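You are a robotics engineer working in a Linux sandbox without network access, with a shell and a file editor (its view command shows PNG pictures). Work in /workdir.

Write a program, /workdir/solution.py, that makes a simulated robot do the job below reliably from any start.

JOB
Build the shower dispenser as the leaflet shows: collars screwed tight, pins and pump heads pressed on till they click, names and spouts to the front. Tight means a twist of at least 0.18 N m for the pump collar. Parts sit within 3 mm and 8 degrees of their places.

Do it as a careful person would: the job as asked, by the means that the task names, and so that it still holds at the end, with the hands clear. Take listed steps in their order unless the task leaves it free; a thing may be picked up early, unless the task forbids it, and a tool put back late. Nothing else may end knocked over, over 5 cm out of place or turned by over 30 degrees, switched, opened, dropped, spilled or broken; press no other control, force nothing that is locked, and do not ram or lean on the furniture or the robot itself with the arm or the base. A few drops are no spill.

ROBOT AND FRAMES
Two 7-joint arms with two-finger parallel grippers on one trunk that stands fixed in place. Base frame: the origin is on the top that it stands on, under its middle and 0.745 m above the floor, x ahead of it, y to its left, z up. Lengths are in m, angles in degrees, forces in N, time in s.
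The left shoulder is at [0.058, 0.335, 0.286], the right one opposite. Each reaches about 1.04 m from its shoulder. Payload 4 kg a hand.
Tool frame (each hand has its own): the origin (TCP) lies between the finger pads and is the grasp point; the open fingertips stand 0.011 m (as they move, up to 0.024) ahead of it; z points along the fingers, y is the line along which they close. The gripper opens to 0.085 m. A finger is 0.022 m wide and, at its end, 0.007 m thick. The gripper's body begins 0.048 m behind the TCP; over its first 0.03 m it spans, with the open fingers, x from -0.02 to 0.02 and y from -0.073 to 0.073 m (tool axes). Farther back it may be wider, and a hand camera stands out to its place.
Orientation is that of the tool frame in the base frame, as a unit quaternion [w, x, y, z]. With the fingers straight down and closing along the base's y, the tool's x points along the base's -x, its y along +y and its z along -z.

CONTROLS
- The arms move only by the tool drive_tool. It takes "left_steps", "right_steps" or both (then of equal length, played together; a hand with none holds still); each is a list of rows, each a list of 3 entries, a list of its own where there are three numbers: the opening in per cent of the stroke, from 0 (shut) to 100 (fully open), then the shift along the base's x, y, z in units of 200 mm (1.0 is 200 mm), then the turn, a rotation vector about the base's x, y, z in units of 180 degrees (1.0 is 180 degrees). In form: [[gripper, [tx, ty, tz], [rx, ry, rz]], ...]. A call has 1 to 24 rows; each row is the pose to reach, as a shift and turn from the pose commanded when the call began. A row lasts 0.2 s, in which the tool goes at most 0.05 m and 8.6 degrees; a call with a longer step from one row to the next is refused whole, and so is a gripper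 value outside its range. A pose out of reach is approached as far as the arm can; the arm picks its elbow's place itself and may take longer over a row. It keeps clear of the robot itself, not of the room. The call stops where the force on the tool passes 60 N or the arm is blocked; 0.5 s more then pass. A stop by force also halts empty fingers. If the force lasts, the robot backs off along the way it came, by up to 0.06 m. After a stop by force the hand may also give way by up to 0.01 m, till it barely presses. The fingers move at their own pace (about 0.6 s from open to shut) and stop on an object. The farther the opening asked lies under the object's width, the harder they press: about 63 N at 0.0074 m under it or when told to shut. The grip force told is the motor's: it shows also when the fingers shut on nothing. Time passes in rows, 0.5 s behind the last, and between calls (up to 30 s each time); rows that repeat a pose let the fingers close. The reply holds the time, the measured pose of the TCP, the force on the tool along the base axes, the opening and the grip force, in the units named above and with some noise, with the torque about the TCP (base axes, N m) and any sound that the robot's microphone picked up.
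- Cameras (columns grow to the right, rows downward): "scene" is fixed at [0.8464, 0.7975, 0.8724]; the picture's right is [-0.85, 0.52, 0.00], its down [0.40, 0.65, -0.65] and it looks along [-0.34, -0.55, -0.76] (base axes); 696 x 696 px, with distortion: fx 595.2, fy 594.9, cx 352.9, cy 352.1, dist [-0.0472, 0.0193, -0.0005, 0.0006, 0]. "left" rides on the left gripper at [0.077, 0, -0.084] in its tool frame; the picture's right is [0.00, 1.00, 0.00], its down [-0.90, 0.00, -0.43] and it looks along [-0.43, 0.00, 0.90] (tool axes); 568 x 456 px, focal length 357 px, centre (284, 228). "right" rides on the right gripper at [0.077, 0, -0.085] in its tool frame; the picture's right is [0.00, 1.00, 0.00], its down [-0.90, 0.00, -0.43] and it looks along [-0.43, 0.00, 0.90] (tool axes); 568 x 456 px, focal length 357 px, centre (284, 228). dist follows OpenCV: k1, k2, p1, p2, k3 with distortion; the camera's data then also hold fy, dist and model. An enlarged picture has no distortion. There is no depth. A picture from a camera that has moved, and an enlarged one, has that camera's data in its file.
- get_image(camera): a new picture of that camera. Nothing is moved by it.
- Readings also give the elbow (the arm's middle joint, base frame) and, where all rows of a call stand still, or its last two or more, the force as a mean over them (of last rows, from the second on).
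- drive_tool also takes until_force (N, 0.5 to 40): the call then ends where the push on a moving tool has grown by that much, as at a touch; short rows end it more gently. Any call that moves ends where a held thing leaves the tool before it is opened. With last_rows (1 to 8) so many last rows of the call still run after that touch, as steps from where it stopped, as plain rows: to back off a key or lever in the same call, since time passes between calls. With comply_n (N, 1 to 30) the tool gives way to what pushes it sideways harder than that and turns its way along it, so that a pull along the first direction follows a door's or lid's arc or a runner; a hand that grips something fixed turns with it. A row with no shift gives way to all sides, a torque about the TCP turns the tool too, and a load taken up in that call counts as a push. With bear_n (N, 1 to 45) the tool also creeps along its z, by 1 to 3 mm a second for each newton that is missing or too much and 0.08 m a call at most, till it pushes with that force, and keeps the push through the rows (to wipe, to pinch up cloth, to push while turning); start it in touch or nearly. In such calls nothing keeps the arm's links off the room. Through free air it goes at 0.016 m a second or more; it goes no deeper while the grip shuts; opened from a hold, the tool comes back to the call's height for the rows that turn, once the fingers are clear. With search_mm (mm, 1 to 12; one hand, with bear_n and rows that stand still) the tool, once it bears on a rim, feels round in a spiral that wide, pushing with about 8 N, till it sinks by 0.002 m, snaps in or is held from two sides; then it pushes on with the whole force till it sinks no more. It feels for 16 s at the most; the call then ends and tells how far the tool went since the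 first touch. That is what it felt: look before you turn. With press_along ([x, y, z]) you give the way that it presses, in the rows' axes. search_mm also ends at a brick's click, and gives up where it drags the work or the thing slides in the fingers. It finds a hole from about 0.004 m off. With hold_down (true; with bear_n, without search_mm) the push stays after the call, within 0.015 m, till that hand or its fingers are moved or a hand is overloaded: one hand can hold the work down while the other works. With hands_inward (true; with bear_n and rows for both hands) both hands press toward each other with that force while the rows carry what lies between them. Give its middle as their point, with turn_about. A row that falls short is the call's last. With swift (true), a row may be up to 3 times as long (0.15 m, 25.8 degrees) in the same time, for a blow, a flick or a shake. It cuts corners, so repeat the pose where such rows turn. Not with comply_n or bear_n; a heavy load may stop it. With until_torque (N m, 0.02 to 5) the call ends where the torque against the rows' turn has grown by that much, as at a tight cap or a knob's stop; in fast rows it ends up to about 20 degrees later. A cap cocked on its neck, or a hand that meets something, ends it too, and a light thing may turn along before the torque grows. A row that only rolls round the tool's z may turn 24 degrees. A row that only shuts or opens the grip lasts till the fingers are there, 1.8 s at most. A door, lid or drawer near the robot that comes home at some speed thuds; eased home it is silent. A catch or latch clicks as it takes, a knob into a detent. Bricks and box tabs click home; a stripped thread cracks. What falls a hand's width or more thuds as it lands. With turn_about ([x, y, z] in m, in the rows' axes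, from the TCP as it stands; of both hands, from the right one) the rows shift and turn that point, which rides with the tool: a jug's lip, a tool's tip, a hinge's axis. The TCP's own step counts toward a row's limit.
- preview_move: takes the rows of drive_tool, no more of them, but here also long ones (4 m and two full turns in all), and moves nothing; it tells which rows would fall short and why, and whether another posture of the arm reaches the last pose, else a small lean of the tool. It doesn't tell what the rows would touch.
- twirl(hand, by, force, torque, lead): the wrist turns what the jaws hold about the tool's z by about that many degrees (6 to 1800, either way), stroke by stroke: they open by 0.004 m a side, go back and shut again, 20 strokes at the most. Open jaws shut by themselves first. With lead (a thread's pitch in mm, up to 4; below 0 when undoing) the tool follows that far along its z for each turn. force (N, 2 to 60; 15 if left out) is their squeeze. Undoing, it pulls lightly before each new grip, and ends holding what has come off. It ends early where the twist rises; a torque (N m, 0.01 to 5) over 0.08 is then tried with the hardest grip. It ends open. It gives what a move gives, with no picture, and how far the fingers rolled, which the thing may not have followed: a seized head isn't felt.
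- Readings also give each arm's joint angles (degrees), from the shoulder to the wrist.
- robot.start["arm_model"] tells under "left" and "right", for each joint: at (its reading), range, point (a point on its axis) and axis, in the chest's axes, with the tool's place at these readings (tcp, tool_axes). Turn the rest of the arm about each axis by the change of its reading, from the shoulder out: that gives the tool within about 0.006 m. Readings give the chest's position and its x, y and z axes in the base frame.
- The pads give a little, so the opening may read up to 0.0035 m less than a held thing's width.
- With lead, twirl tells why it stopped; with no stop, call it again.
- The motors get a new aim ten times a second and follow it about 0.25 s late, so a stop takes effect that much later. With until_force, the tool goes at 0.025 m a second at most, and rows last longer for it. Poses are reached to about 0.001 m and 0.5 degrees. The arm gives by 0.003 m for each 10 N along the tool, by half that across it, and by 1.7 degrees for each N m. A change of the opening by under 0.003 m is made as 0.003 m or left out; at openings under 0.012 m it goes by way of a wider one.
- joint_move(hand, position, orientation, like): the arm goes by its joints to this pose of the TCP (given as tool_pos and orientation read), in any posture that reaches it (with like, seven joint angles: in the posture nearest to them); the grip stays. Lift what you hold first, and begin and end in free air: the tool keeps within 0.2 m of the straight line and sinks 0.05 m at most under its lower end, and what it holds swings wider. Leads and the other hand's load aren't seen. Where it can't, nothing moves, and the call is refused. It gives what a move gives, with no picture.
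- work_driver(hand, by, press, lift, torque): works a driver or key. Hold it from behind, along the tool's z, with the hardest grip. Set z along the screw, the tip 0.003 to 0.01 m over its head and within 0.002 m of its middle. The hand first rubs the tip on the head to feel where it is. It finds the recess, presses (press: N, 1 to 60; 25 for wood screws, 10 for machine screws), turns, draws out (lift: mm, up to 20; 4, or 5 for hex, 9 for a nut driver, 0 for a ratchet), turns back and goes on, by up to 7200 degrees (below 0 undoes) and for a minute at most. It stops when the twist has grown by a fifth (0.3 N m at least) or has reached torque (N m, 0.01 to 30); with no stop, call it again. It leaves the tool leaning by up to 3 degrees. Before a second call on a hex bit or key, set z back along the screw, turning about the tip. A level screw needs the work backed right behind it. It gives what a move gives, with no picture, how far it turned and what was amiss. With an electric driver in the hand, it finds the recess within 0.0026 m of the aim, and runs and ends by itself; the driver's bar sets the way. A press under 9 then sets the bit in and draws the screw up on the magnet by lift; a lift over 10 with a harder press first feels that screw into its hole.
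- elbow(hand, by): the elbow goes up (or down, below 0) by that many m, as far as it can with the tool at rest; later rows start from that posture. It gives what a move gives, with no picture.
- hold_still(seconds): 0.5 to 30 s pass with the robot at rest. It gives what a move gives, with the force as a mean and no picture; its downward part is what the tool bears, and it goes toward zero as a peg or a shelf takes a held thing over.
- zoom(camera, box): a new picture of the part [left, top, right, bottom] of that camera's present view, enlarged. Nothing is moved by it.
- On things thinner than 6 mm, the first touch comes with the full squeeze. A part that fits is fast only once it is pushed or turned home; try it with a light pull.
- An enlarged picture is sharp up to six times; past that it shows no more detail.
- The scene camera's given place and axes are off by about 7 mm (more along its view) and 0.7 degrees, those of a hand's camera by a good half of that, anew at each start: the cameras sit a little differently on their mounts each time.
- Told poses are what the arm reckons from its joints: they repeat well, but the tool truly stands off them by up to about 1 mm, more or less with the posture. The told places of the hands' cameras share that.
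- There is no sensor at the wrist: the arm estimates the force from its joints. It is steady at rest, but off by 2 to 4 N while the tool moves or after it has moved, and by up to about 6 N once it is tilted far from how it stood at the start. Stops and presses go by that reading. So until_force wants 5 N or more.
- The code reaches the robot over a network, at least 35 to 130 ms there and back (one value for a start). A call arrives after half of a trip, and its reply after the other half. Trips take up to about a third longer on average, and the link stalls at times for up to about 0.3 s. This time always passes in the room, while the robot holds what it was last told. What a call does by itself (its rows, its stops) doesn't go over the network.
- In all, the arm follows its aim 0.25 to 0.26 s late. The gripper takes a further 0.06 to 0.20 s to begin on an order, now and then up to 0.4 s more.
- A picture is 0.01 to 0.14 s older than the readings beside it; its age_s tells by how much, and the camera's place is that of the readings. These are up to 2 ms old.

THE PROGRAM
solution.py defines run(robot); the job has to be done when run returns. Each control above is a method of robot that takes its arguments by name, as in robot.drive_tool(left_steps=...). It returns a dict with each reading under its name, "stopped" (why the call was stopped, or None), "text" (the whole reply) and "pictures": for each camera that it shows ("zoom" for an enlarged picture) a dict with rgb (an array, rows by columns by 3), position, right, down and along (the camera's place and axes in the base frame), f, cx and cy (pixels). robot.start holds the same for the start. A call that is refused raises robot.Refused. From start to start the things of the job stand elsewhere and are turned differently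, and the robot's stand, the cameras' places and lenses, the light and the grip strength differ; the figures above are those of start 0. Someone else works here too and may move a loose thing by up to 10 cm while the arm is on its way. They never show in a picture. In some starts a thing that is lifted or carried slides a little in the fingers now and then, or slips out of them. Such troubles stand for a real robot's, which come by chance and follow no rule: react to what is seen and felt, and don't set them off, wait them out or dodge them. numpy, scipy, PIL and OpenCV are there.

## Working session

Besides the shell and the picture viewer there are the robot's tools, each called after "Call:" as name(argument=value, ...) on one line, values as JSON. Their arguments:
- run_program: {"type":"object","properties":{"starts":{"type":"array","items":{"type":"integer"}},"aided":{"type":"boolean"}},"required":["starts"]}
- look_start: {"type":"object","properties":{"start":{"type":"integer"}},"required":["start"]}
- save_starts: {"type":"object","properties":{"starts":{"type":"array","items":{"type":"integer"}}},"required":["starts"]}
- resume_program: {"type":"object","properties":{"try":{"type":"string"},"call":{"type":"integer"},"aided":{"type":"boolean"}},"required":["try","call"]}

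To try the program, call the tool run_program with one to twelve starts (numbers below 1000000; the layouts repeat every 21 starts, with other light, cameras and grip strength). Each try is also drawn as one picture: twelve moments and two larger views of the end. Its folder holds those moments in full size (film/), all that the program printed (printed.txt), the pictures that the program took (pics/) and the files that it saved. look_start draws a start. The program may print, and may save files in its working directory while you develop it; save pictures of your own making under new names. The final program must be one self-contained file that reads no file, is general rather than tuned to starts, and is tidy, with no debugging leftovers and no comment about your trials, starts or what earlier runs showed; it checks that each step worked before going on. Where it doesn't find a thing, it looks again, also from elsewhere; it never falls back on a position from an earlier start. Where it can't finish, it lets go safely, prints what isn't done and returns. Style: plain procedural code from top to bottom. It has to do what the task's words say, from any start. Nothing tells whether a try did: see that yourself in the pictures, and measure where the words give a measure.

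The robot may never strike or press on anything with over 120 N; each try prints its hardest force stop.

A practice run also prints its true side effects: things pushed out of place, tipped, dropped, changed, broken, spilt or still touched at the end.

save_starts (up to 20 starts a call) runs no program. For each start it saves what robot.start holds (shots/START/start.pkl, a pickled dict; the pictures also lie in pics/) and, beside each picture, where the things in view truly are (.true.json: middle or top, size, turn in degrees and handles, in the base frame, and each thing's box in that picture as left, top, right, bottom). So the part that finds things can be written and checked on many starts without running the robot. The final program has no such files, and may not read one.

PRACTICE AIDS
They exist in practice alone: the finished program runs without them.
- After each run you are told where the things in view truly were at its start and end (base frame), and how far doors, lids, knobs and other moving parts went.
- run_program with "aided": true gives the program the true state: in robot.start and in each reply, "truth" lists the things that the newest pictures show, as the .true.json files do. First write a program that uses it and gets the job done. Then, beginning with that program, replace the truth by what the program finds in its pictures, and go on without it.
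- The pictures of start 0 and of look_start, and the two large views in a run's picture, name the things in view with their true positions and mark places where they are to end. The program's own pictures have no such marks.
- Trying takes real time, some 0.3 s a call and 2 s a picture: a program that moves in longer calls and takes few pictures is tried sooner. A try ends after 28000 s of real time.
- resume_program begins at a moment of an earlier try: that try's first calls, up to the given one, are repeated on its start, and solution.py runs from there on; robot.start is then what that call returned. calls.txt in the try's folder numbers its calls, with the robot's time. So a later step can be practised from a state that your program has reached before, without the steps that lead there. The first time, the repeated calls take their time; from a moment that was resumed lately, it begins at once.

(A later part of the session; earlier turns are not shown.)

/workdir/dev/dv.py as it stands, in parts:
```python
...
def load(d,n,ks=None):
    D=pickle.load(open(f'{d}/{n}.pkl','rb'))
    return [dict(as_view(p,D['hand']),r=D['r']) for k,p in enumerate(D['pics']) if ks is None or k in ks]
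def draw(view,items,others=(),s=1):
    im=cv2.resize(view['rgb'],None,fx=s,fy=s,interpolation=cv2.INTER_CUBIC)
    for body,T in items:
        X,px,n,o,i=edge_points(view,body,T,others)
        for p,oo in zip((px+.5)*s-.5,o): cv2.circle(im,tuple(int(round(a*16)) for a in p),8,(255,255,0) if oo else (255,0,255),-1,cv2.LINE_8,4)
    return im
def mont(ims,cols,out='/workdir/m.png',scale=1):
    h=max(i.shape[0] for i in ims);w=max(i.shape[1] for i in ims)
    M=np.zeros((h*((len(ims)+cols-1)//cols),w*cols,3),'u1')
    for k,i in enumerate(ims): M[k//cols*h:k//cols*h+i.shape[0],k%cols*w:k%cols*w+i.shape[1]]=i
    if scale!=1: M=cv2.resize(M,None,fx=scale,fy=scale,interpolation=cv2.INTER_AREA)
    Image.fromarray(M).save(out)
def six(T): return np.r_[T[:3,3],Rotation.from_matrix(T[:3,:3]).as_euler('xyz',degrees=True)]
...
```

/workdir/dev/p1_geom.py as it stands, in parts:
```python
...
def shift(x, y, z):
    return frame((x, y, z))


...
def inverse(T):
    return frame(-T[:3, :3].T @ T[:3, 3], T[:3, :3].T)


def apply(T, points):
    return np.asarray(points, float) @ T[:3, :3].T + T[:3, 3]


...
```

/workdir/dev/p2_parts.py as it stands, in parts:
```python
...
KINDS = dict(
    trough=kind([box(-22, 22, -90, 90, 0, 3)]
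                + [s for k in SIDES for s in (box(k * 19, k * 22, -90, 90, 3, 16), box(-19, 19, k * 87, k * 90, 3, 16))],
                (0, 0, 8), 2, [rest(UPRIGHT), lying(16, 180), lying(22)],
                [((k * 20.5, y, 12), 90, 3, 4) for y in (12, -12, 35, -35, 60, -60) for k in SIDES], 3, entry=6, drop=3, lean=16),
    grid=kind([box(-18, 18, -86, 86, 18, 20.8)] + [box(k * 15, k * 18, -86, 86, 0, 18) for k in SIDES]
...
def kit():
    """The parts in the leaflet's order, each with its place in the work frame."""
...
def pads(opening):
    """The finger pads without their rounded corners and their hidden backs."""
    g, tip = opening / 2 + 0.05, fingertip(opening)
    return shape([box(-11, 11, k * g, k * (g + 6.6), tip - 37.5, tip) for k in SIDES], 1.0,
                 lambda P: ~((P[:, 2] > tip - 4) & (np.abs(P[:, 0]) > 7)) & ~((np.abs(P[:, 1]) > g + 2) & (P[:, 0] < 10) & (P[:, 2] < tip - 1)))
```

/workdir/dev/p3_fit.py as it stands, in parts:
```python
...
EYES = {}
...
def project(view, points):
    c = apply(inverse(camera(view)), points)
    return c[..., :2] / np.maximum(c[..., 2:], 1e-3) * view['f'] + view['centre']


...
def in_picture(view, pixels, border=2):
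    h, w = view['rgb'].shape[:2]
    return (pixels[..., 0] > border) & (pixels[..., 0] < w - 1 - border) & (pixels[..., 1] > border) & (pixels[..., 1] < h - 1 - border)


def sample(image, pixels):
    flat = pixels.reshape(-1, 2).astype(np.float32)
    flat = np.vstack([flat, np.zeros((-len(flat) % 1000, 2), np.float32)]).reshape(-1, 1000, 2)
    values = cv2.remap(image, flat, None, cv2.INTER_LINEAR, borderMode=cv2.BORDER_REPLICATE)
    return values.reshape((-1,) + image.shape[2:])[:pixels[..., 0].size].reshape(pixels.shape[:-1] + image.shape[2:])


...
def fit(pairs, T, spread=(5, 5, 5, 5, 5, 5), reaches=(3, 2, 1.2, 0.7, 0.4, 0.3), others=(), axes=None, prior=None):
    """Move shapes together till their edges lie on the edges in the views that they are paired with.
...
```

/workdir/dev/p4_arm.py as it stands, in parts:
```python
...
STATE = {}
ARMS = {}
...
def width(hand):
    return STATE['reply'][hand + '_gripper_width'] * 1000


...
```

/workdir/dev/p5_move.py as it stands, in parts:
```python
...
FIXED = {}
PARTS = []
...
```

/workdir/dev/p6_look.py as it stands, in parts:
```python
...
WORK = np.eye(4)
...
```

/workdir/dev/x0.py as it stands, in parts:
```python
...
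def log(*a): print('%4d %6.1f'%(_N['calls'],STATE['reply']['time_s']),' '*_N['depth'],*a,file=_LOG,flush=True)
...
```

```bash
cd /workdir; cat dev/dv.py; for s in 1 6 8; do echo == $s; grep -v "refine\|snap\|seek" runs/011_start$s/log.txt | cut -c1-170 | tail -n +14 | grep -A60 "survey" | head -64; done; grep calibrate runs/011_start*/log.txt
```

```text
import numpy as np,cv2,pickle,glob,sys,time
from scipy.spatial.transform import Rotation
from PIL import Image
np.set_printoptions(precision=2,suppress=True,linewidth=170)
for _f in sorted(glob.glob('/workdir/dev/p[1-8]*.py')): exec(compile(open(_f).read(),_f,'exec'))
def load(d,n,ks=None):
    D=pickle.load(open(f'{d}/{n}.pkl','rb'))
    return [dict(as_view(p,D['hand']),r=D['r']) for k,p in enumerate(D['pics']) if ks is None or k in ks]
def draw(view,items,others=(),s=1):
    im=cv2.resize(view['rgb'],None,fx=s,fy=s,interpolation=cv2.INTER_CUBIC)
    for body,T in items:
        X,px,n,o,i=edge_points(view,body,T,others)
        for p,oo in zip((px+.5)*s-.5,o): cv2.circle(im,tuple(int(round(a*16)) for a in p),8,(255,255,0) if oo else (255,0,255),-1,cv2.LINE_8,4)
    return im
def mont(ims,cols,out='/workdir/m.png',scale=1):
    h=max(i.shape[0] for i in ims);w=max(i.shape[1] for i in ims)
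    M=np.zeros((h*((len(ims)+cols-1)//cols),w*cols,3),'u1')
    for k,i in enumerate(ims): M[k//cols*h:k//cols*h+i.shape[0],k%cols*w:k%cols*w+i.shape[1]]=i
    if scale!=1: M=cv2.resize(M,None,fx=scale,fy=scale,interpolation=cv2.INTER_AREA)
    Image.fromarray(M).save(out)
def six(T): return np.r_[T[:3,3],Rotation.from_matrix(T[:3,:3]).as_euler('xyz',degrees=True)]
def joint(items,reaches,eye='left',fixeye=False):
    """items: list of dict(views, make(params)->shape, par{}, free[], T, spread)"""
    for reach in reaches:
        n=6+sum(6+len(it.get('free',[])) for it in items);H=np.zeros((n,n));g=np.zeros(n);k=6;st=[]
        H[:6,:6]=np.diag(np.array([10,10,10,.02,.02,.02])**-2.)*(1e12 if fixeye else 1)
        for it in items:
            free=it.get('free',[]);par=it.get('par',{});b=it['make'](**par);T=it['T'];m=6+len(free);db=[]
            for f in free:
                for e in (.002,-.002):
                    b2=it['make'](**dict(par,**{f:par[f]+e}))
                    if len(b2['P'])==len(b['P']):break
                else: b2=b
                db.append((b2,e))
            ws=[]
            for v in it['views']:
                X,way,e,w,idx=edge_rows(v,b,T,reach,it.get('others',()))
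                if not len(X):continue
                C=camera(v);wl=way@C[:3,:3]
                J=np.zeros((len(X),n));J[:,:6]=-np.c_[wl,np.cross(apply(inverse(C),X),wl)]
                J[:,k:k+6]=np.c_[way,np.cross(X-T[:3,3],way)]
                for j,(b2,eps) in enumerate(db):
                    out=unit(X-apply(T,b['P'][idx]))
                    J[:,k+6+j]=((((b2['P']-b['P'])[idx]@T[:3,:3].T)+out*(b2['radius']-b['radius'])[idx,None])*way).sum(1)/eps
                ww=w/(.35+.5*reach)**2;H+=J.T@(J*ww[:,None]);g+=J.T@(ww*e);ws.append(np.c_[w,e])
            sp=np.array(it.get('spread',[5]*6),float);sp[3:]=np.radians(sp[3:])
            H[k:k+m,k:k+m]+=np.diag(np.r_[np.maximum(sp,1e-6),np.full(len(free),1.)]**-2);k+=m
            ws=np.vstack(ws);st.append((round(np.minimum(ws[:,0]*2.5,1).mean(),2).item(),round(np.sqrt((ws[:,0]*ws[:,1]**2).sum()/ws[:,0].sum()),3).item()))
        x=np.linalg.solve(H,g);sd=np.sqrt(np.diag(np.linalg.inv(H)));EYES[eye]=EYES.get(eye,np.eye(4))@nudge(np.eye(4),x[:6]);k=6
        for it in items:
            it['T']=nudge(it['T'],x[k:k+6]);k+=6;it['sd']={}
            for f in it.get('free',[]): it['par'][f]+=x[k];it['sd'][f]=sd[k];k+=1
    print('eye',six(EYES[eye]),st)
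    for it in items: print('  ',it.get('name',''),six(it['T']),' '.join('%s=%.2f(%.2f)'%(f,it['par'][f],it['sd'][f]) for f in it.get('free',[])))
== 1
  57   45.9  survey (drip trough,drip grid,green name plate,orange name plate,blue name plate,green bottle) -> None cpu134.3
  57   45.9  drip trough W[  32.8 -259.9   -0.1   -0.     0.1   -0. ] [0] False
  57   45.9  drip grid W[ 106.8 -259.9   -0.1    0.     0.3   -0. ] [0] False
  57   45.9  green name plate W[ 170.1 -338.9   -0.    -0.     0.    -0.2] [0] False
  57   45.9  orange name plate W[ 170.2 -175.1    0.    -0.     0.3   -0. ] [0] False
  57   45.9  blue name plate W[ 170.1 -257.1    0.    -0.     0.1    0. ] [0] False
  57   45.9  green bottle W[ -35.2 -257.    -0.1    0.1    0.2    0.5] [0] False
  57   45.9  orange bottle W[  21.2 -411.2    9.9 -102.1   89.9  144.1] [1] False
  57   45.9  blue bottle W[ -35.  -174.9   -0.     0.1    0.2   -0.1] [0] False
  57   45.9  locking bar None [] False
  57   45.9  first pin W[180.3 194.6  23.    0.1   0.1  -0.2] [0] False
  57   45.9  second pin W[181.6 241.1  23.    0.    0.    0.2] [0] False
  57   45.9  pump of the green bottle W[-34.8 175.1  97.9   0.2   0.2   0.9] [0] False
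  57   45.9  pump of the orange bottle W[-34.8 257.2  97.9   0.1   0.2   1.3] [0] False
  57   45.9  pump of the blue bottle W[-34.7 339.4  98.    0.    0.2   1.5] [0] False
  57   45.9  collar of the green bottle W[ 12.1 253.9   0.   -0.1  -0.    2.4] [0] False
  57   45.9  collar of the orange bottle W[ 30.2 339.2  -0.   -0.1  -0.    0.3] [0] False
  57   45.9  collar of the blue bottle W[ 30.3 175.   -0.   -0.    0.    0.1] [0] False
  57   45.9  head of the green bottle W[ 90.  339.5   0.    0.    0.   -0.6] [0] False
  57   45.9  head of the orange bottle W[ 89.9 257.3   0.    0.    0.   -0.5] [0] False
  57   45.9  head of the blue bottle W[ 89.8 175.1   0.    0.    0.1  -2.4] [0] False
  59  187.0    swing left [ 13.56  41.4   -0.    58.55 -32.53  77.39  48.41] -> None cpu0.0
  59  187.0   travel left W[ 129.7 -182.1  272.7  158.   -23.9  -50.8] -> True cpu0.1
  59  187.0  look_from [545.58 -50.38  12.  ] 400 -> left cpu0.2
  62  191.2    swing left [-16.81  23.74   0.02  89.47 -34.93  66.55  56.47] -> None cpu0.0
  62  191.2   travel left W[ 81.4 102.3 272.7 158.  -23.9 -20.8] -> True cpu0.0
  62  191.2  look_from [545.46 209.62  12.  ] 400 -> left cpu0.1
  65  194.6    swing left [-42.9    8.06   0.06 111.54 -35.16  43.66  30.69] -> None cpu0.0
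  65  194.6   travel left W[-17.9 329.7 272.7 158.  -23.9  39.2] -> True cpu0.1
  65  194.6  look_from [545.33 469.62  12.  ] 400 -> left cpu0.2
== 6
  63   47.2  survey (drip trough,drip grid,green name plate,orange name plate,blue name plate,green bottle) -> None cpu130.7
  63   47.2  drip trough W[  32.3 -260.3   16.1 -180.     0.     1. ] [1] False
  63   47.2  drip grid None [] False
  63   47.2  green name plate W[ 170.3 -339.3   -0.     0.     0.1   -0. ] [0] False
  63   47.2  orange name plate None [] False
  63   47.2  blue name plate W[ 170.3 -257.3   -0.     0.    -0.1 -180. ] [0] False
  63   47.2  green bottle W[ -55.2 -246.3   -0.1    0.3    0.    62.2] [0] False
  63   47.2  orange bottle W[ -47.4 -409.1    9.8  -89.5   89.7 -161.1] [1] False
  63   47.2  blue bottle W[ -64.2 -164.1   -0.2    0.3    0.1   43.6] [0] False
  63   47.2  locking bar None [] False
  63   47.2  first pin W[180.2 195.1  23.    0.1  -0.1  46.1] [0] False
  63   47.2  second pin W[180.2 265.2  22.9   0.1  -0.   46.2] [0] False
  63   47.2  pump of the green bottle W[-35.  257.3  97.9   0.3  -0.   46.5] [0] False
  63   47.2  pump of the orange bottle W[-34.9 175.1  97.9   0.2   0.   45.8] [0] False
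  63   47.2  pump of the blue bottle W[-35.  339.6  97.9   0.3   0.   46.2] [0] False
  63   47.2  collar of the green bottle W[ 30.2 257.3  -0.   -0.    0.   45.7] [0] False
  63   47.2  collar of the orange bottle W[ 30.2 175.2  -0.   -0.1  -0.   44.9] [0] False
  63   47.2  collar of the blue bottle W[ 30.1 339.5   0.    0.   -0.   46.2] [0] False
  63   47.2  head of the green bottle W[112.  179.3   0.   -0.    0.1 144.8] [0] False
  63   47.2  head of the orange bottle W[ 89.8 257.6  -0.    0.   -0.   -0.6] [0] False
  63   47.2  head of the blue bottle W[ 89.8 339.8  -0.    0.   -0.   -0.7] [0] False
  65  187.3    swing left [ 23.58  31.92 -20.73  78.33 -22.52  69.7   51.91] -> None cpu0.0
  65  187.3   travel left W[ 105.1 -165.7  272.7  158.   -23.9  -34.5] -> True cpu0.1
  65  187.3  look_from [ 276.47 -135.04   12.  ] 400 -> left cpu0.2
  68  190.6    swing left [  4.98  27.97   0.02  82.57 -33.65  73.03  61.58] -> None cpu0.0
  68  190.6   travel left W[ 52.  104.2 272.7 158.  -23.9  -4.5] -> True cpu0.1
  68  190.6  look_from [464.1   44.94  12.  ] 400 -> left cpu0.2
  71  193.7    swing left [-15.18  37.89   0.    65.12 -32.94  74.14  49.04] -> None cpu0.0
  71  193.7   travel left W[  0.9 346.2 272.7 158.  -23.9  25.5] -> True cpu0.1
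  71  193.7  look_from [651.74 224.93  12.  ] 400 -> left cpu0.2
== 8
  59   45.4  survey (drip trough,drip grid,green name plate,orange name plate,blue name plate,green bottle) -> None cpu125.6
  59   45.4  drip trough W[  33.1 -260.1   -0.1   -0.    -0.1  180. ] [0] False
  59   45.4  drip grid W[ 107.  -260.6    0.1    0.    -0.2 -180. ] [0] False
  59   45.4  green name plate W[ 170.1 -339.1   -0.    -0.     0.1   -0.2] [0] False
  59   45.4  orange name plate W[ 170.1 -175.1    0.     0.     0.2    0. ] [0] False
  59   45.4  blue name plate W[ 170.1 -257.1    0.1   -0.     0.1    0. ] [0] False
  59   45.4  green bottle W[ -12.4 -404.4    9.9 -112.3   89.8  160.9] [1] False
  59   45.4  orange bottle None [] False
  59   45.4  blue bottle W[ -35.  -175.1   -0.1    0.1   -0.1   90. ] [0] False
  59   45.4  locking bar None [] False
  59   45.4  first pin W[180.  195.3  23.    0.1  -0.1  45.3] [0] False
  59   45.4  second pin W[179.9 265.5  23.    0.1  -0.   44.8] [0] False
  59   45.4  pump of the green bottle W[-35.3 257.4  97.9   0.2  -0.   45.1] [0] False
  59   45.4  pump of the orange bottle W[-35.2 175.2  97.9   0.3  -0.   45.4] [0] False
  59   45.4  pump of the blue bottle W[-35.2 339.5  97.9   0.4   0.   45.2] [0] False
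  59   45.4  collar of the green bottle W[ 30.  257.2  -0.   -0.    0.   45.2] [0] False
  59   45.4  collar of the orange bottle W[ 30.  175.1   0.   -0.1   0.   46.4] [0] False
  59   45.4  collar of the blue bottle W[ 30.  339.5  -0.   -0.    0.   45.2] [0] False
  59   45.4  head of the green bottle W[ 89.6 339.9   0.    0.   -0.   -0.5] [0] False
  59   45.4  head of the orange bottle W[ 89.6 257.6   0.    0.    0.   -0.4] [0] False
  59   45.4  head of the blue bottle W[ 93.7 152.4   0.   -0.    0.   77.1] [0] False
  61  178.1    swing left [ 23.89  32.47 -20.44  77.34 -22.43  70.1   51.79] -> None cpu0.0
  61  178.1   travel left W[ 107.1 -166.7  272.7  158.   -23.9  -35.7] -> True cpu0.1
  61  178.1  look_from [ 280.   -137.35   12.  ] 400 -> left cpu0.2
  64  181.0    swing left [  4.81  27.95   0.02  82.62 -33.63  73.1   61.75] -> None cpu0.0
  64  181.0   travel left W[ 54.2 104.3 272.7 158.  -23.9  -5.7] -> True cpu0.0
  64  181.0  look_from [463.8   46.54  12.  ] 400 -> left cpu0.2
  67  184.7    swing left [-15.82  37.56   0.    65.74 -32.98  74.24  49.76] -> None cpu0.0
  67  184.7   travel left W[  2.8 347.4 272.7 158.  -23.9  24.3] -> True cpu0.0
  67  184.7  look_from [647.6  230.43  12.  ] 400 -> left cpu0.1
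runs/011_start1/log.txt:  13   26.7  calibrate left -> True cpu0.5
runs/011_start1/log.txt:  22   34.2  calibrate right -> False cpu0.7
runs/011_start6/log.txt:  13   26.7  calibrate left -> True cpu0.5
runs/011_start6/log.txt:  22   34.4  calibrate right -> False cpu0.6
runs/011_start8/log.txt:  13   25.4  calibrate left -> True cpu0.5
runs/011_start8/log.txt:  22   33.0  calibrate right -> True cpu0.6
```

```bash
cd /workdir; cat >> dev/dv.py <<'EOF'
import warnings;warnings.filterwarnings('ignore')
def rundir(r): return sorted(glob.glob('/workdir/runs/%s*'%r))[-1] if isinstance(r,str) and not r.startswith('/') else r
def getv(r,n,restore=True):
    D=pickle.load(open('%s/v%03d.pkl'%(rundir(r),n),'rb'));rgb=cv2.imdecode(D['jpg'],1)
    v=dict(D['view'],rgb=rgb,like={},soft=cv2.GaussianBlur(np.sqrt(rgb.astype(np.float32)+12)*20,(0,0),0.8))
    if restore:
        s=D['state'];EYES.clear();EYES.update(s['EYES']);FIXED.clear();FIXED.update(s['FIXED']);WORK[:]=s['WORK'];ARMS.update(s['ARMS']);STATE.update(reply=D['reply'],busy=s['busy'])
        PARTS[:]=kit()
        for p,q in zip(PARTS,s['parts']): p.update({k:x for k,x in q.items() if k not in('place',)},rest=None if q['rest'] is None or not q['rest'] else p['rests'][q['rest'][0]])
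    return v
def nlast(r): return len(glob.glob(rundir(r)+'/v*.pkl'))
def W(T): return six(inverse(WORK)@T).round(1)
def P(name): return [p for p in PARTS if p['name'].startswith(name)][0]
EOF
cat > dev/a.py <<'EOF'
exec(open('/workdir/dev/dv.py').read())
ims=[]
for r in ('011_start1','011_start6','011_start8'):
    n=nlast(r); ims+= [getv(r,k)['rgb'] for k in (n-2,n-1)]
mont(ims,2)
EOF
python dev/a.py
```

```text
(no output)
```

View /workdir/m.png

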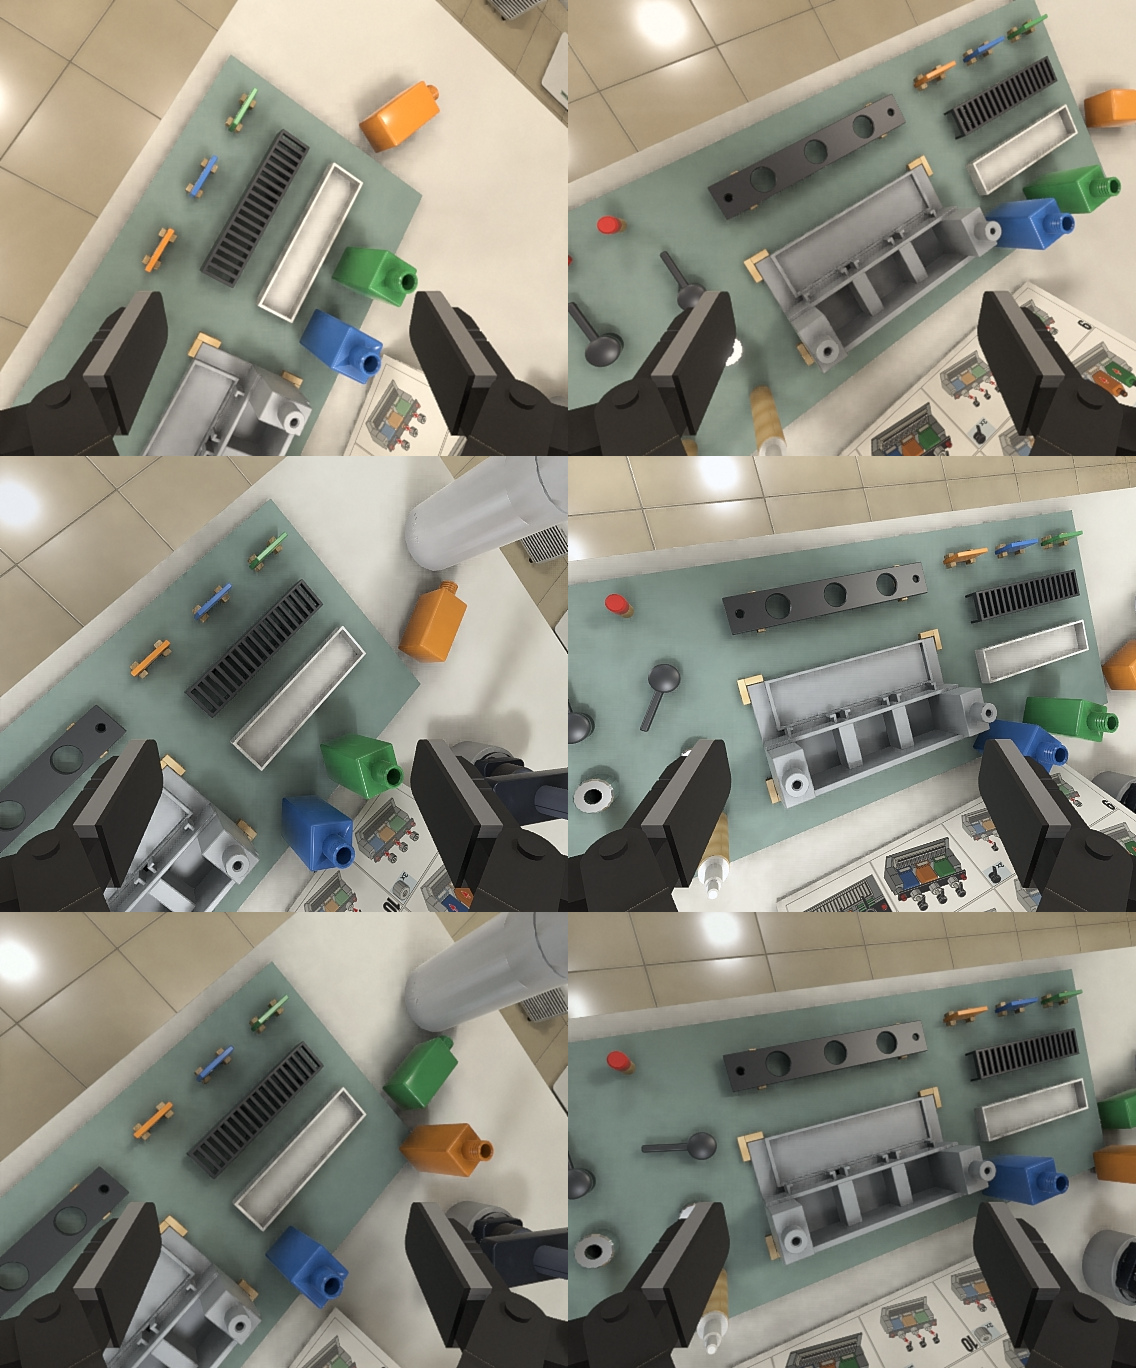

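```bash
cd /workdir; cat > dev/a.py <<'EOF'
exec(open('/workdir/dev/dv.py').read())
ims=[]
for r in ('011_start1','011_start6','011_start8'):
    v=getv(r,11); ims+= [v['rgb']]
ims.append(getv('011_start1',26)['rgb'])
mont(ims,2)
EOF
python dev/a.py; grep "grid\|trough\|orange name" runs/011_start6/log.txt | cut -c1-30,80-220 | head -40
```

```text
  34   47.2    refine scene dr    46.2]} W[ 107.4 -260.     0.     0.     0.  -178.8] 4.42 -> (W[ 107.7 -260.1   -0.1   -0.    -0.  -180. ],0.68,1.00) cpu0.1
  35   47.2    refine scene dr    46.2]} W[ 107.7 -260.1   -0.1   -0.    -0.  -180. ] 2 -> (W[ 107.1 -260.2   -0.1   -0.     0.  -179.9],0.47,1.00) cpu0.1
  35   47.2    refine scene dr    46.2]} W[  16.8  -48.9    0.     0.     0.  -178.8] 4.42 -> (W[  17.9  -47.6   -0.     0.     0.  -178.7],0.26,0.60) cpu0.1
  35   47.2    refine scene dr    46.2]} W[ -9.2   7.2   0.    0.    0.  173.7] 4.42 -> (W[ -8.4   6.3  -0.   -0.    0.  172.6],0.20,0.41) cpu0.1
  35   47.2    refine scene dr  -133.8]} W[ 107.4 -260.    21.   180.     0.     1.2] 4.42 -> (W[ 107.5 -260.2   21.1  180.    -0.1    0.1],0.69,1.00) cpu0.1
  36   47.2    refine scene dr  -133.8]} W[ 107.5 -260.2   21.1  180.    -0.1    0.1] 2 -> (W[ 107.2 -260.2   21.2 -180.    -0.1    0.1],0.41,1.00) cpu0.1
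  36   47.2    refine scene dr  -133.8]} W[156.1  17.6  21.  180.    0.    1.2] 4.42 -> (W[155.4  17.7  21.  180.   -0.1   0.2],0.43,1.00) cpu0.1
  37   47.2    refine scene dr  -133.8]} W[155.4  17.7  21.  180.   -0.1   0.2] 2 -> (W[155.6  17.9  21.  180.   -0.1   0. ],0.21,1.00) cpu0.1
  37   47.2    refine scene dr  -133.8]} W[  44.1 -266.    21.   180.     0.     1.2] 4.42 -> (W[  43.8 -265.    21.  -180.    -0.1    0.8],0.36,1.00) cpu0.1
  38   47.2    refine scene dr  -133.8]} W[  43.8 -265.    21.  -180.    -0.1    0.8] 2 -> (W[  43.5 -265.1   21.   180.    -0.1    0.7],0.05,1.00) cpu0.1
  38   47.2    refine scene dr     0. ]} W[183.4 -29.5  18.  178.8  90.    0. ] 4.42 -> (W[ 181.6  -29.7   18.  -177.3   89.9    3.1],0.64,1.00) cpu0.1
  39   47.2    refine scene dr     0. ]} W[ 181.6  -29.7   18.  -177.3   89.9    3.1] 2 -> (W[ 181.6  -30.3   18.  -176.4   89.9    3.7],0.35,1.00) cpu0.1
  39   47.2    refine scene dr     0. ]} W[ 138.3 -261.7   18.   178.8   90.     0. ] 4.42 -> (W[ 136.7 -262.2   18.   170.5   90.    -9.1],0.66,1.00) cpu0.0
  40   47.2    refine scene dr     0. ]} W[ 136.7 -262.2   18.   170.5   90.    -9.1] 2 -> (W[ 136.2 -261.8   18.   169.7   90.   -10.2],0.31,1.00) cpu0.1
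  40   47.2    refine scene dr     0. ]} W[ -3.3   7.3  18.  178.8  90.    0. ] 4.42 -> (W[  -4.8    5.7   18.  -105.1   90.    78.3],0.35,0.36) cpu0.1
  40   47.2   seek drip grid s
  40   47.2    refine scene dr0.    46.2]} W[  31.6 -257.3    0.     0.     0.  -178.8] 4.65 -> (W[  31.8 -258.1    0.     0.    -0.  -178.2],0.92,1.00) cpu0.1
  41   47.2    refine scene dr0.    46.2]} W[  31.8 -258.1    0.     0.    -0.  -178.2] 2 -> (W[  31.9 -257.4    0.    -0.    -0.  -178.6],0.63,1.00) cpu0.1
  41   47.2    refine scene dr0.    46.2]} W[  45.4 -247.7    0.     0.     0.  -178.8] 4.65 -> (W[  45.8 -250.1   -0.    -0.     0.  -179.2],0.76,1.00) cpu0.1
  42   47.2    refine scene dr0.    46.2]} W[  45.8 -250.1   -0.    -0.     0.  -179.2] 2 -> (W[  45.4 -250.5   -0.    -0.     0.  -179.7],0.37,1.00) cpu0.1
  42   47.2    refine scene dr0.    46.2]} W[ 202.5  -15.8    0.     0.     0.  -178.8] 4.65 -> (W[ 202.9  -16.9   -0.    -0.     0.  -179.4],0.78,1.00) cpu0.1
  43   47.2    refine scene dr0.    46.2]} W[ 202.9  -16.9   -0.    -0.     0.  -179.4] 2 -> (W[ 202.8  -16.3   -0.     0.     0.  -179.5],0.30,1.00) cpu0.1
  43   47.2    refine scene dr0.  -133.8]} W[  31.6 -257.3   16.   180.     0.     1.2] 4.65 -> (W[  32.1 -260.    16.1  180.     0.     1.5],0.98,1.00) cpu0.0
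  44   47.2    refine scene dr0.  -133.8]} W[  32.1 -260.    16.1  180.     0.     1.5] 2 -> (W[  32.3 -260.3   16.1 -180.     0.     1. ],0.79,1.00) cpu0.0
  44   47.2   seek drip trough
  60   47.2    refine scene or.     0.    46.2]} W[ -19.8 -509.7  -12.     0.     0.    16.2] 2 -> (W[ -19.6 -509.7  -12.     0.1    0.    12.2],0.13,0.53) cpu0.1
  60   47.2    refine scene or.     0.    46.2]} W[ -20.9 -510.   -12.     0.     0.  -163.8] 2 -> (W[ -20.1 -509.6  -12.    -0.1    0.  -165.5],0.23,0.53) cpu0.1
  60   47.2    refine scene or.     0.    46.2]} W[ -11.4 -459.2  -12.     0.     0.  -156.3] 2 -> (W[ -10.7 -459.8  -12.    -0.1   -0.  -162. ],0.83,0.65) cpu0.1
  61   47.2    refine scene or.     0.    46.2]} W[ -10.7 -459.8  -12.    -0.1   -0.  -162. ] 2 -> (W[ -10.5 -459.8  -12.    -0.1   -0.  -161.6],0.65,0.65) cpu0.1
  61   47.2    refine scene or.     0.    46.2]} W[ -50.  -410.9  -12.     0.     0.   -73.8] 2 -> (W[ -50.6 -413.   -12.     0.    -0.   -71.8],1.00,0.49) cpu0.1
  62   47.2    refine scene or.     0.    46.2]} W[ -50.6 -413.   -12.     0.    -0.   -71.8] 2 -> (W[ -50.9 -413.   -12.     0.     0.   -71.3],1.00,0.33) cpu0.1
  62   47.2   seek orange namecpu5.8
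  63   47.2  survey (drip troulue name plate,green bottle) -> None cpu130.7
  63   47.2  drip trough W[  3
  63   47.2  drip grid None []
  63   47.2  orange name plate
```

View /workdir/m.png

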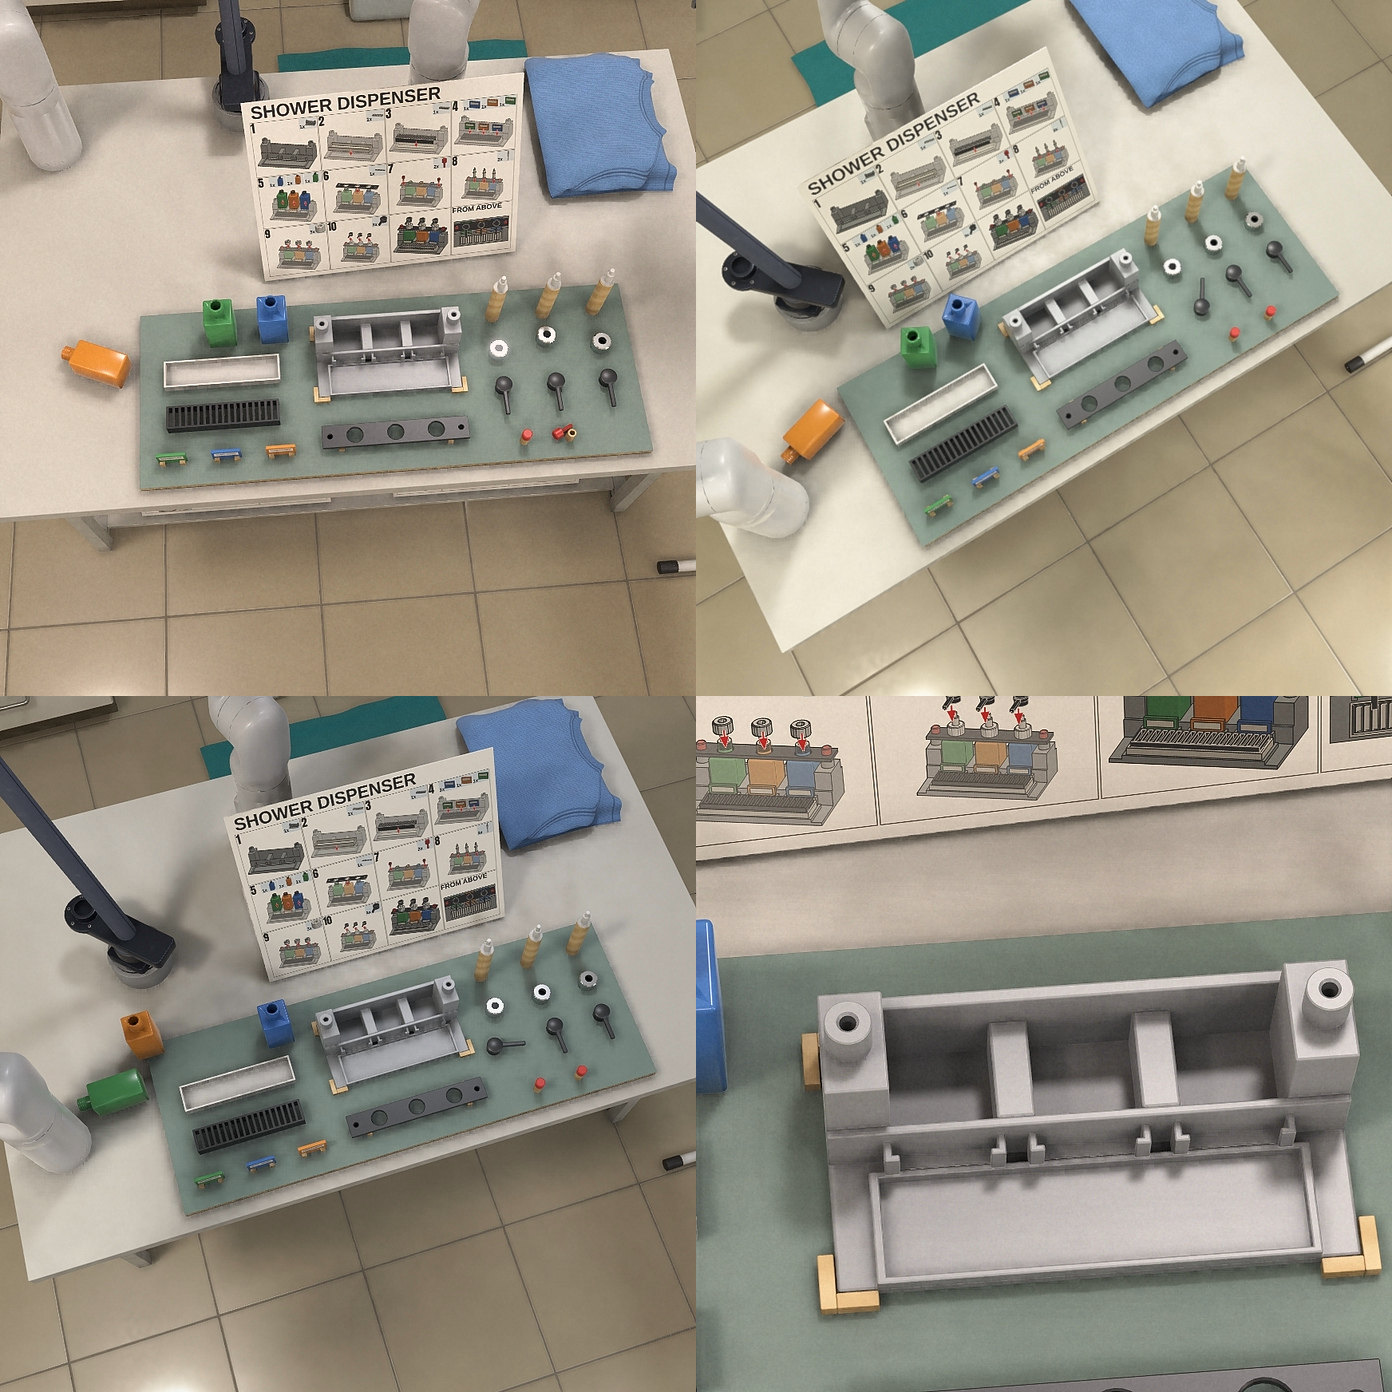

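```bash
cd /workdir; cat > dev/a.py <<'EOF'
exec(open('/workdir/dev/dv.py').read())
ims=[]
for r in ('011_start1','011_start6'):
    getv(r,8);E=dict(EYES)
    for k in (2,5,6):
        v=getv(r,k);EYES.update(E);v['blockers']=[]
        b=pads(width(v['name']));ims.append(draw(v,[(b,v['tool'])]))
        print(r,k,fit([(v,b)],v['tool'],(1e-3,)*6,(.3,))[1:],six(EYES[v['name']]))
mont(ims,3)
EOF
python dev/a.py
```

```text
011_start1 2 (0.9427365908480714, 288) [-0.13 -0.66 -3.82  0.06 -0.56  0.25]
011_start1 5 (0.30760444957612154, 288) [-0.15  0.09  5.92 -0.59 -0.25  0.39]
011_start1 6 (0.3151305892684149, 288) [-0.15  0.09  5.92 -0.59 -0.25  0.39]
011_start6 2 (0.9716708804009772, 288) [-0.63  1.52 -0.33 -0.34 -0.14  0.03]
011_start6 5 (0.34656450277817913, 288) [-4.46  0.67  1.35  0.54  0.42  0.31]
011_start6 6 (0.3111800653359096, 288) [-4.46  0.67  1.35  0.54  0.42  0.31]
```

View /workdir/m.png

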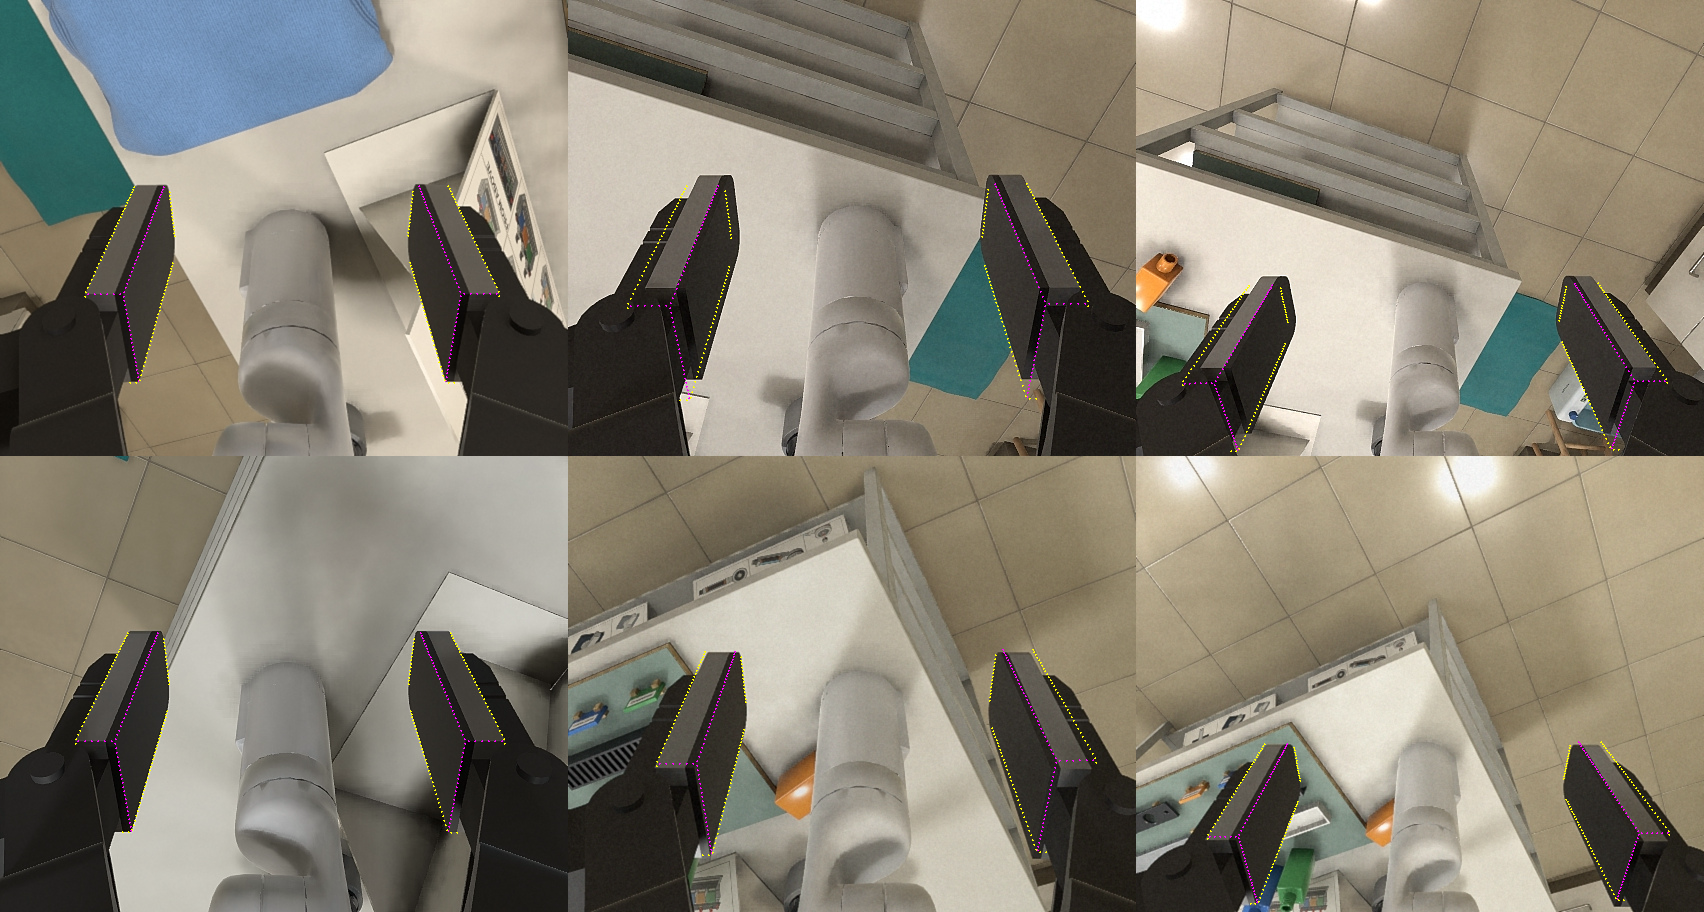

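```bash
cd /workdir; cat dev/t1.py; cat > dev/a.py <<'EOF'
exec(open('/workdir/dev/dv.py').read())
ims=[]
def lt(v,X):
    px=project(v,X);ok=in_picture(v,px)
    if ok.sum()<3: return np.zeros(3)
    c=np.log(sample(cv2.GaussianBlur(v['rgb'].astype('f4'),(0,0),1),px[ok])+6);c=np.median(c,0)
    return np.array([c.mean(),c[1]-(c[0]+c[2])/2,c[0]-c[2]])
for r in ('011_start1','011_start6','011_start8'):
    n=nlast(r)
    for k in (11,n-1):
        v=getv(r,k)
        print(r,v['name'],'mat',lt(v,apply(WORK,[[x,y,0] for x in(110,120,200) for y in(-60,0,60)])),'bar',lt(v,apply(WORK,[[155+x,y,16] for x in(-8,8) for y in(-31,31,85,-85)])),'base',lt(v,apply(WORK,[[70,y,6] for y in(-31,31,0)])),'table',lt(v,apply(WORK,[[-30,y,-12] for y in(-470,-480,-490)])))
EOF
python dev/a.py
```

```text
__name__='x';exec(open('/workdir/dev/m14.py').read())
def uv(k):
    p=pickle.load(open(f'shots/{k}/start.pkl','rb'))['pictures']['scene']
    K=np.array([[p['f'],0,p['cx']-.5],[0,p.get('fy',p['f']),p['cy']-.5],[0,0,1]]);K2=K.copy();K2[1,1]=p['f']
    return as_view(dict(p,rgb=cv2.undistort(p['rgb'],K,np.array(p['dist'],float),None,K2)),'scene')
ims=[]
for k in range(24):
    v=uv(k);W=work(k);t=time.time()
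    s,M=search(v,MAT,'mat',shift(0,0,12),range(0,180,3),np.array([400,0.]),500);t1=time.time()-t
    M=fit([(v,MAT)],M,(30,30,0,0,0,5),(15,10,6,4,3))[0]
    c=apply(M,[70,0,0]);R=[]
    for f in (0,180):
        T=shift(*c)@turn('z',heading(M[:,0])+f)@shift(-70,0,0)
        s2,B=search(v,BASE,'paper',shift(0,0,12),heading(T[:,0])+np.array([-4,0,4]),apply(T,[28,0,0]),40);R.append((s2,B))
    B=max(R,key=lambda r:r[0])[1];B=fit([(v,BASE)],B,(9,9,0,0,0,3),(4,3,2,2,1.5))[0]
    s3,L=search(v,LEAFLET,'paper',LEANING,heading(B[:,0])+np.arange(-24,25,2),apply(B,[-190,0,0]),120)
    L=fit([(v,LEAFLET)],L,(20,20,0,0,0,5),(10,7,5,4,3))[0]
    print(k,'%.2f %.1fs %.1fs'%(s,t1,time.time()-t),[round(r[0],2) for r in R],six(inverse(W)@B)[[0,1,5]],'%.2f'%agreement(v,BASE,'paper',B)[0],(inverse(B)@c.tolist().__add__([1]))[:2],'leaf %.2f %.2f'%(s3,agreement(v,LEAFLET,'paper',L)[0]),six(inverse(B)@L)[[0,1,5]])
    if k in(0,2,5,11,16,20): ims.append(draw(v,[(MAT,M),(BASE,B),(LEAFLET,L)]))
mont(ims,3,scale=.85)
011_start1 scene mat [4.96 0.07 0.02] bar [ 4.83 -0.02  0.04] base [ 5.31 -0.01  0.05] table [4.87 0.22 1.4 ]
011_start1 left mat [4.84 0.1  0.03] bar [ 4.52 -0.01  0.1 ] base [5.01 0.02 0.07] table [5.04 0.03 0.4 ]
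011_start6 scene mat [ 5.06  0.09 -0.01] bar [4.78 0.   0.03] base [5.38 0.01 0.03] table [4.79 0.21 1.31]
011_start6 left mat [ 4.88  0.1  -0.04] bar [4.66 0.01 0.03] base [ 5.19  0.01 -0.01] table [0. 0. 0.]
011_start8 scene mat [ 4.86  0.09 -0.06] bar [ 4.58 -0.02 -0.05] base [ 5.19 -0.01 -0.03] table [ 4.37  0.54 -0.1 ]
011_start8 left mat [ 4.73  0.1  -0.02] bar [4.58 0.   0.06] base [5.04 0.01 0.01] table [0. 0. 0.]
```

```bash
cd /workdir; grep -n "snap" runs/011_start6/log.txt | sed -n 14,26p | cut -c1-60; cat > dev/a.py <<'EOF'
exec(open('/workdir/dev/dv.py').read())
ims=[]
for r,k,n,T in (('011_start1',16,'grid',shift(106.8,-259.9,0)),('011_start1',34,'pin',shift(181.6,241.1,23))):
    v=getv(r,k);b=KINDS[n]['rests'][0]['body'];ims+=[v['rgb'],draw(v,[(b,WORK@T)])]
mont(ims,2)
EOF
python dev/a.py
```

```text
46:  34   47.2    snap scene #14 f4979
50:  35   47.2    snap scene #15 f4203
55:  36   47.2    snap scene #16 f4173
58:  37   47.2    snap scene #17 f4387
61:  38   47.2    snap scene #18 f4234
64:  39   47.2    snap scene #19 f4484
67:  40   47.2    snap scene #20 f4264
72:  41   47.2    snap scene #21 f4084
75:  42   47.2    snap scene #22 f4058
78:  43   47.2    snap scene #23 f4159
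81:  44   47.2    snap scene #24 f4084
85:  45   47.2    snap scene #25 f4976
89:  46   47.2    snap scene #26 f4986
```

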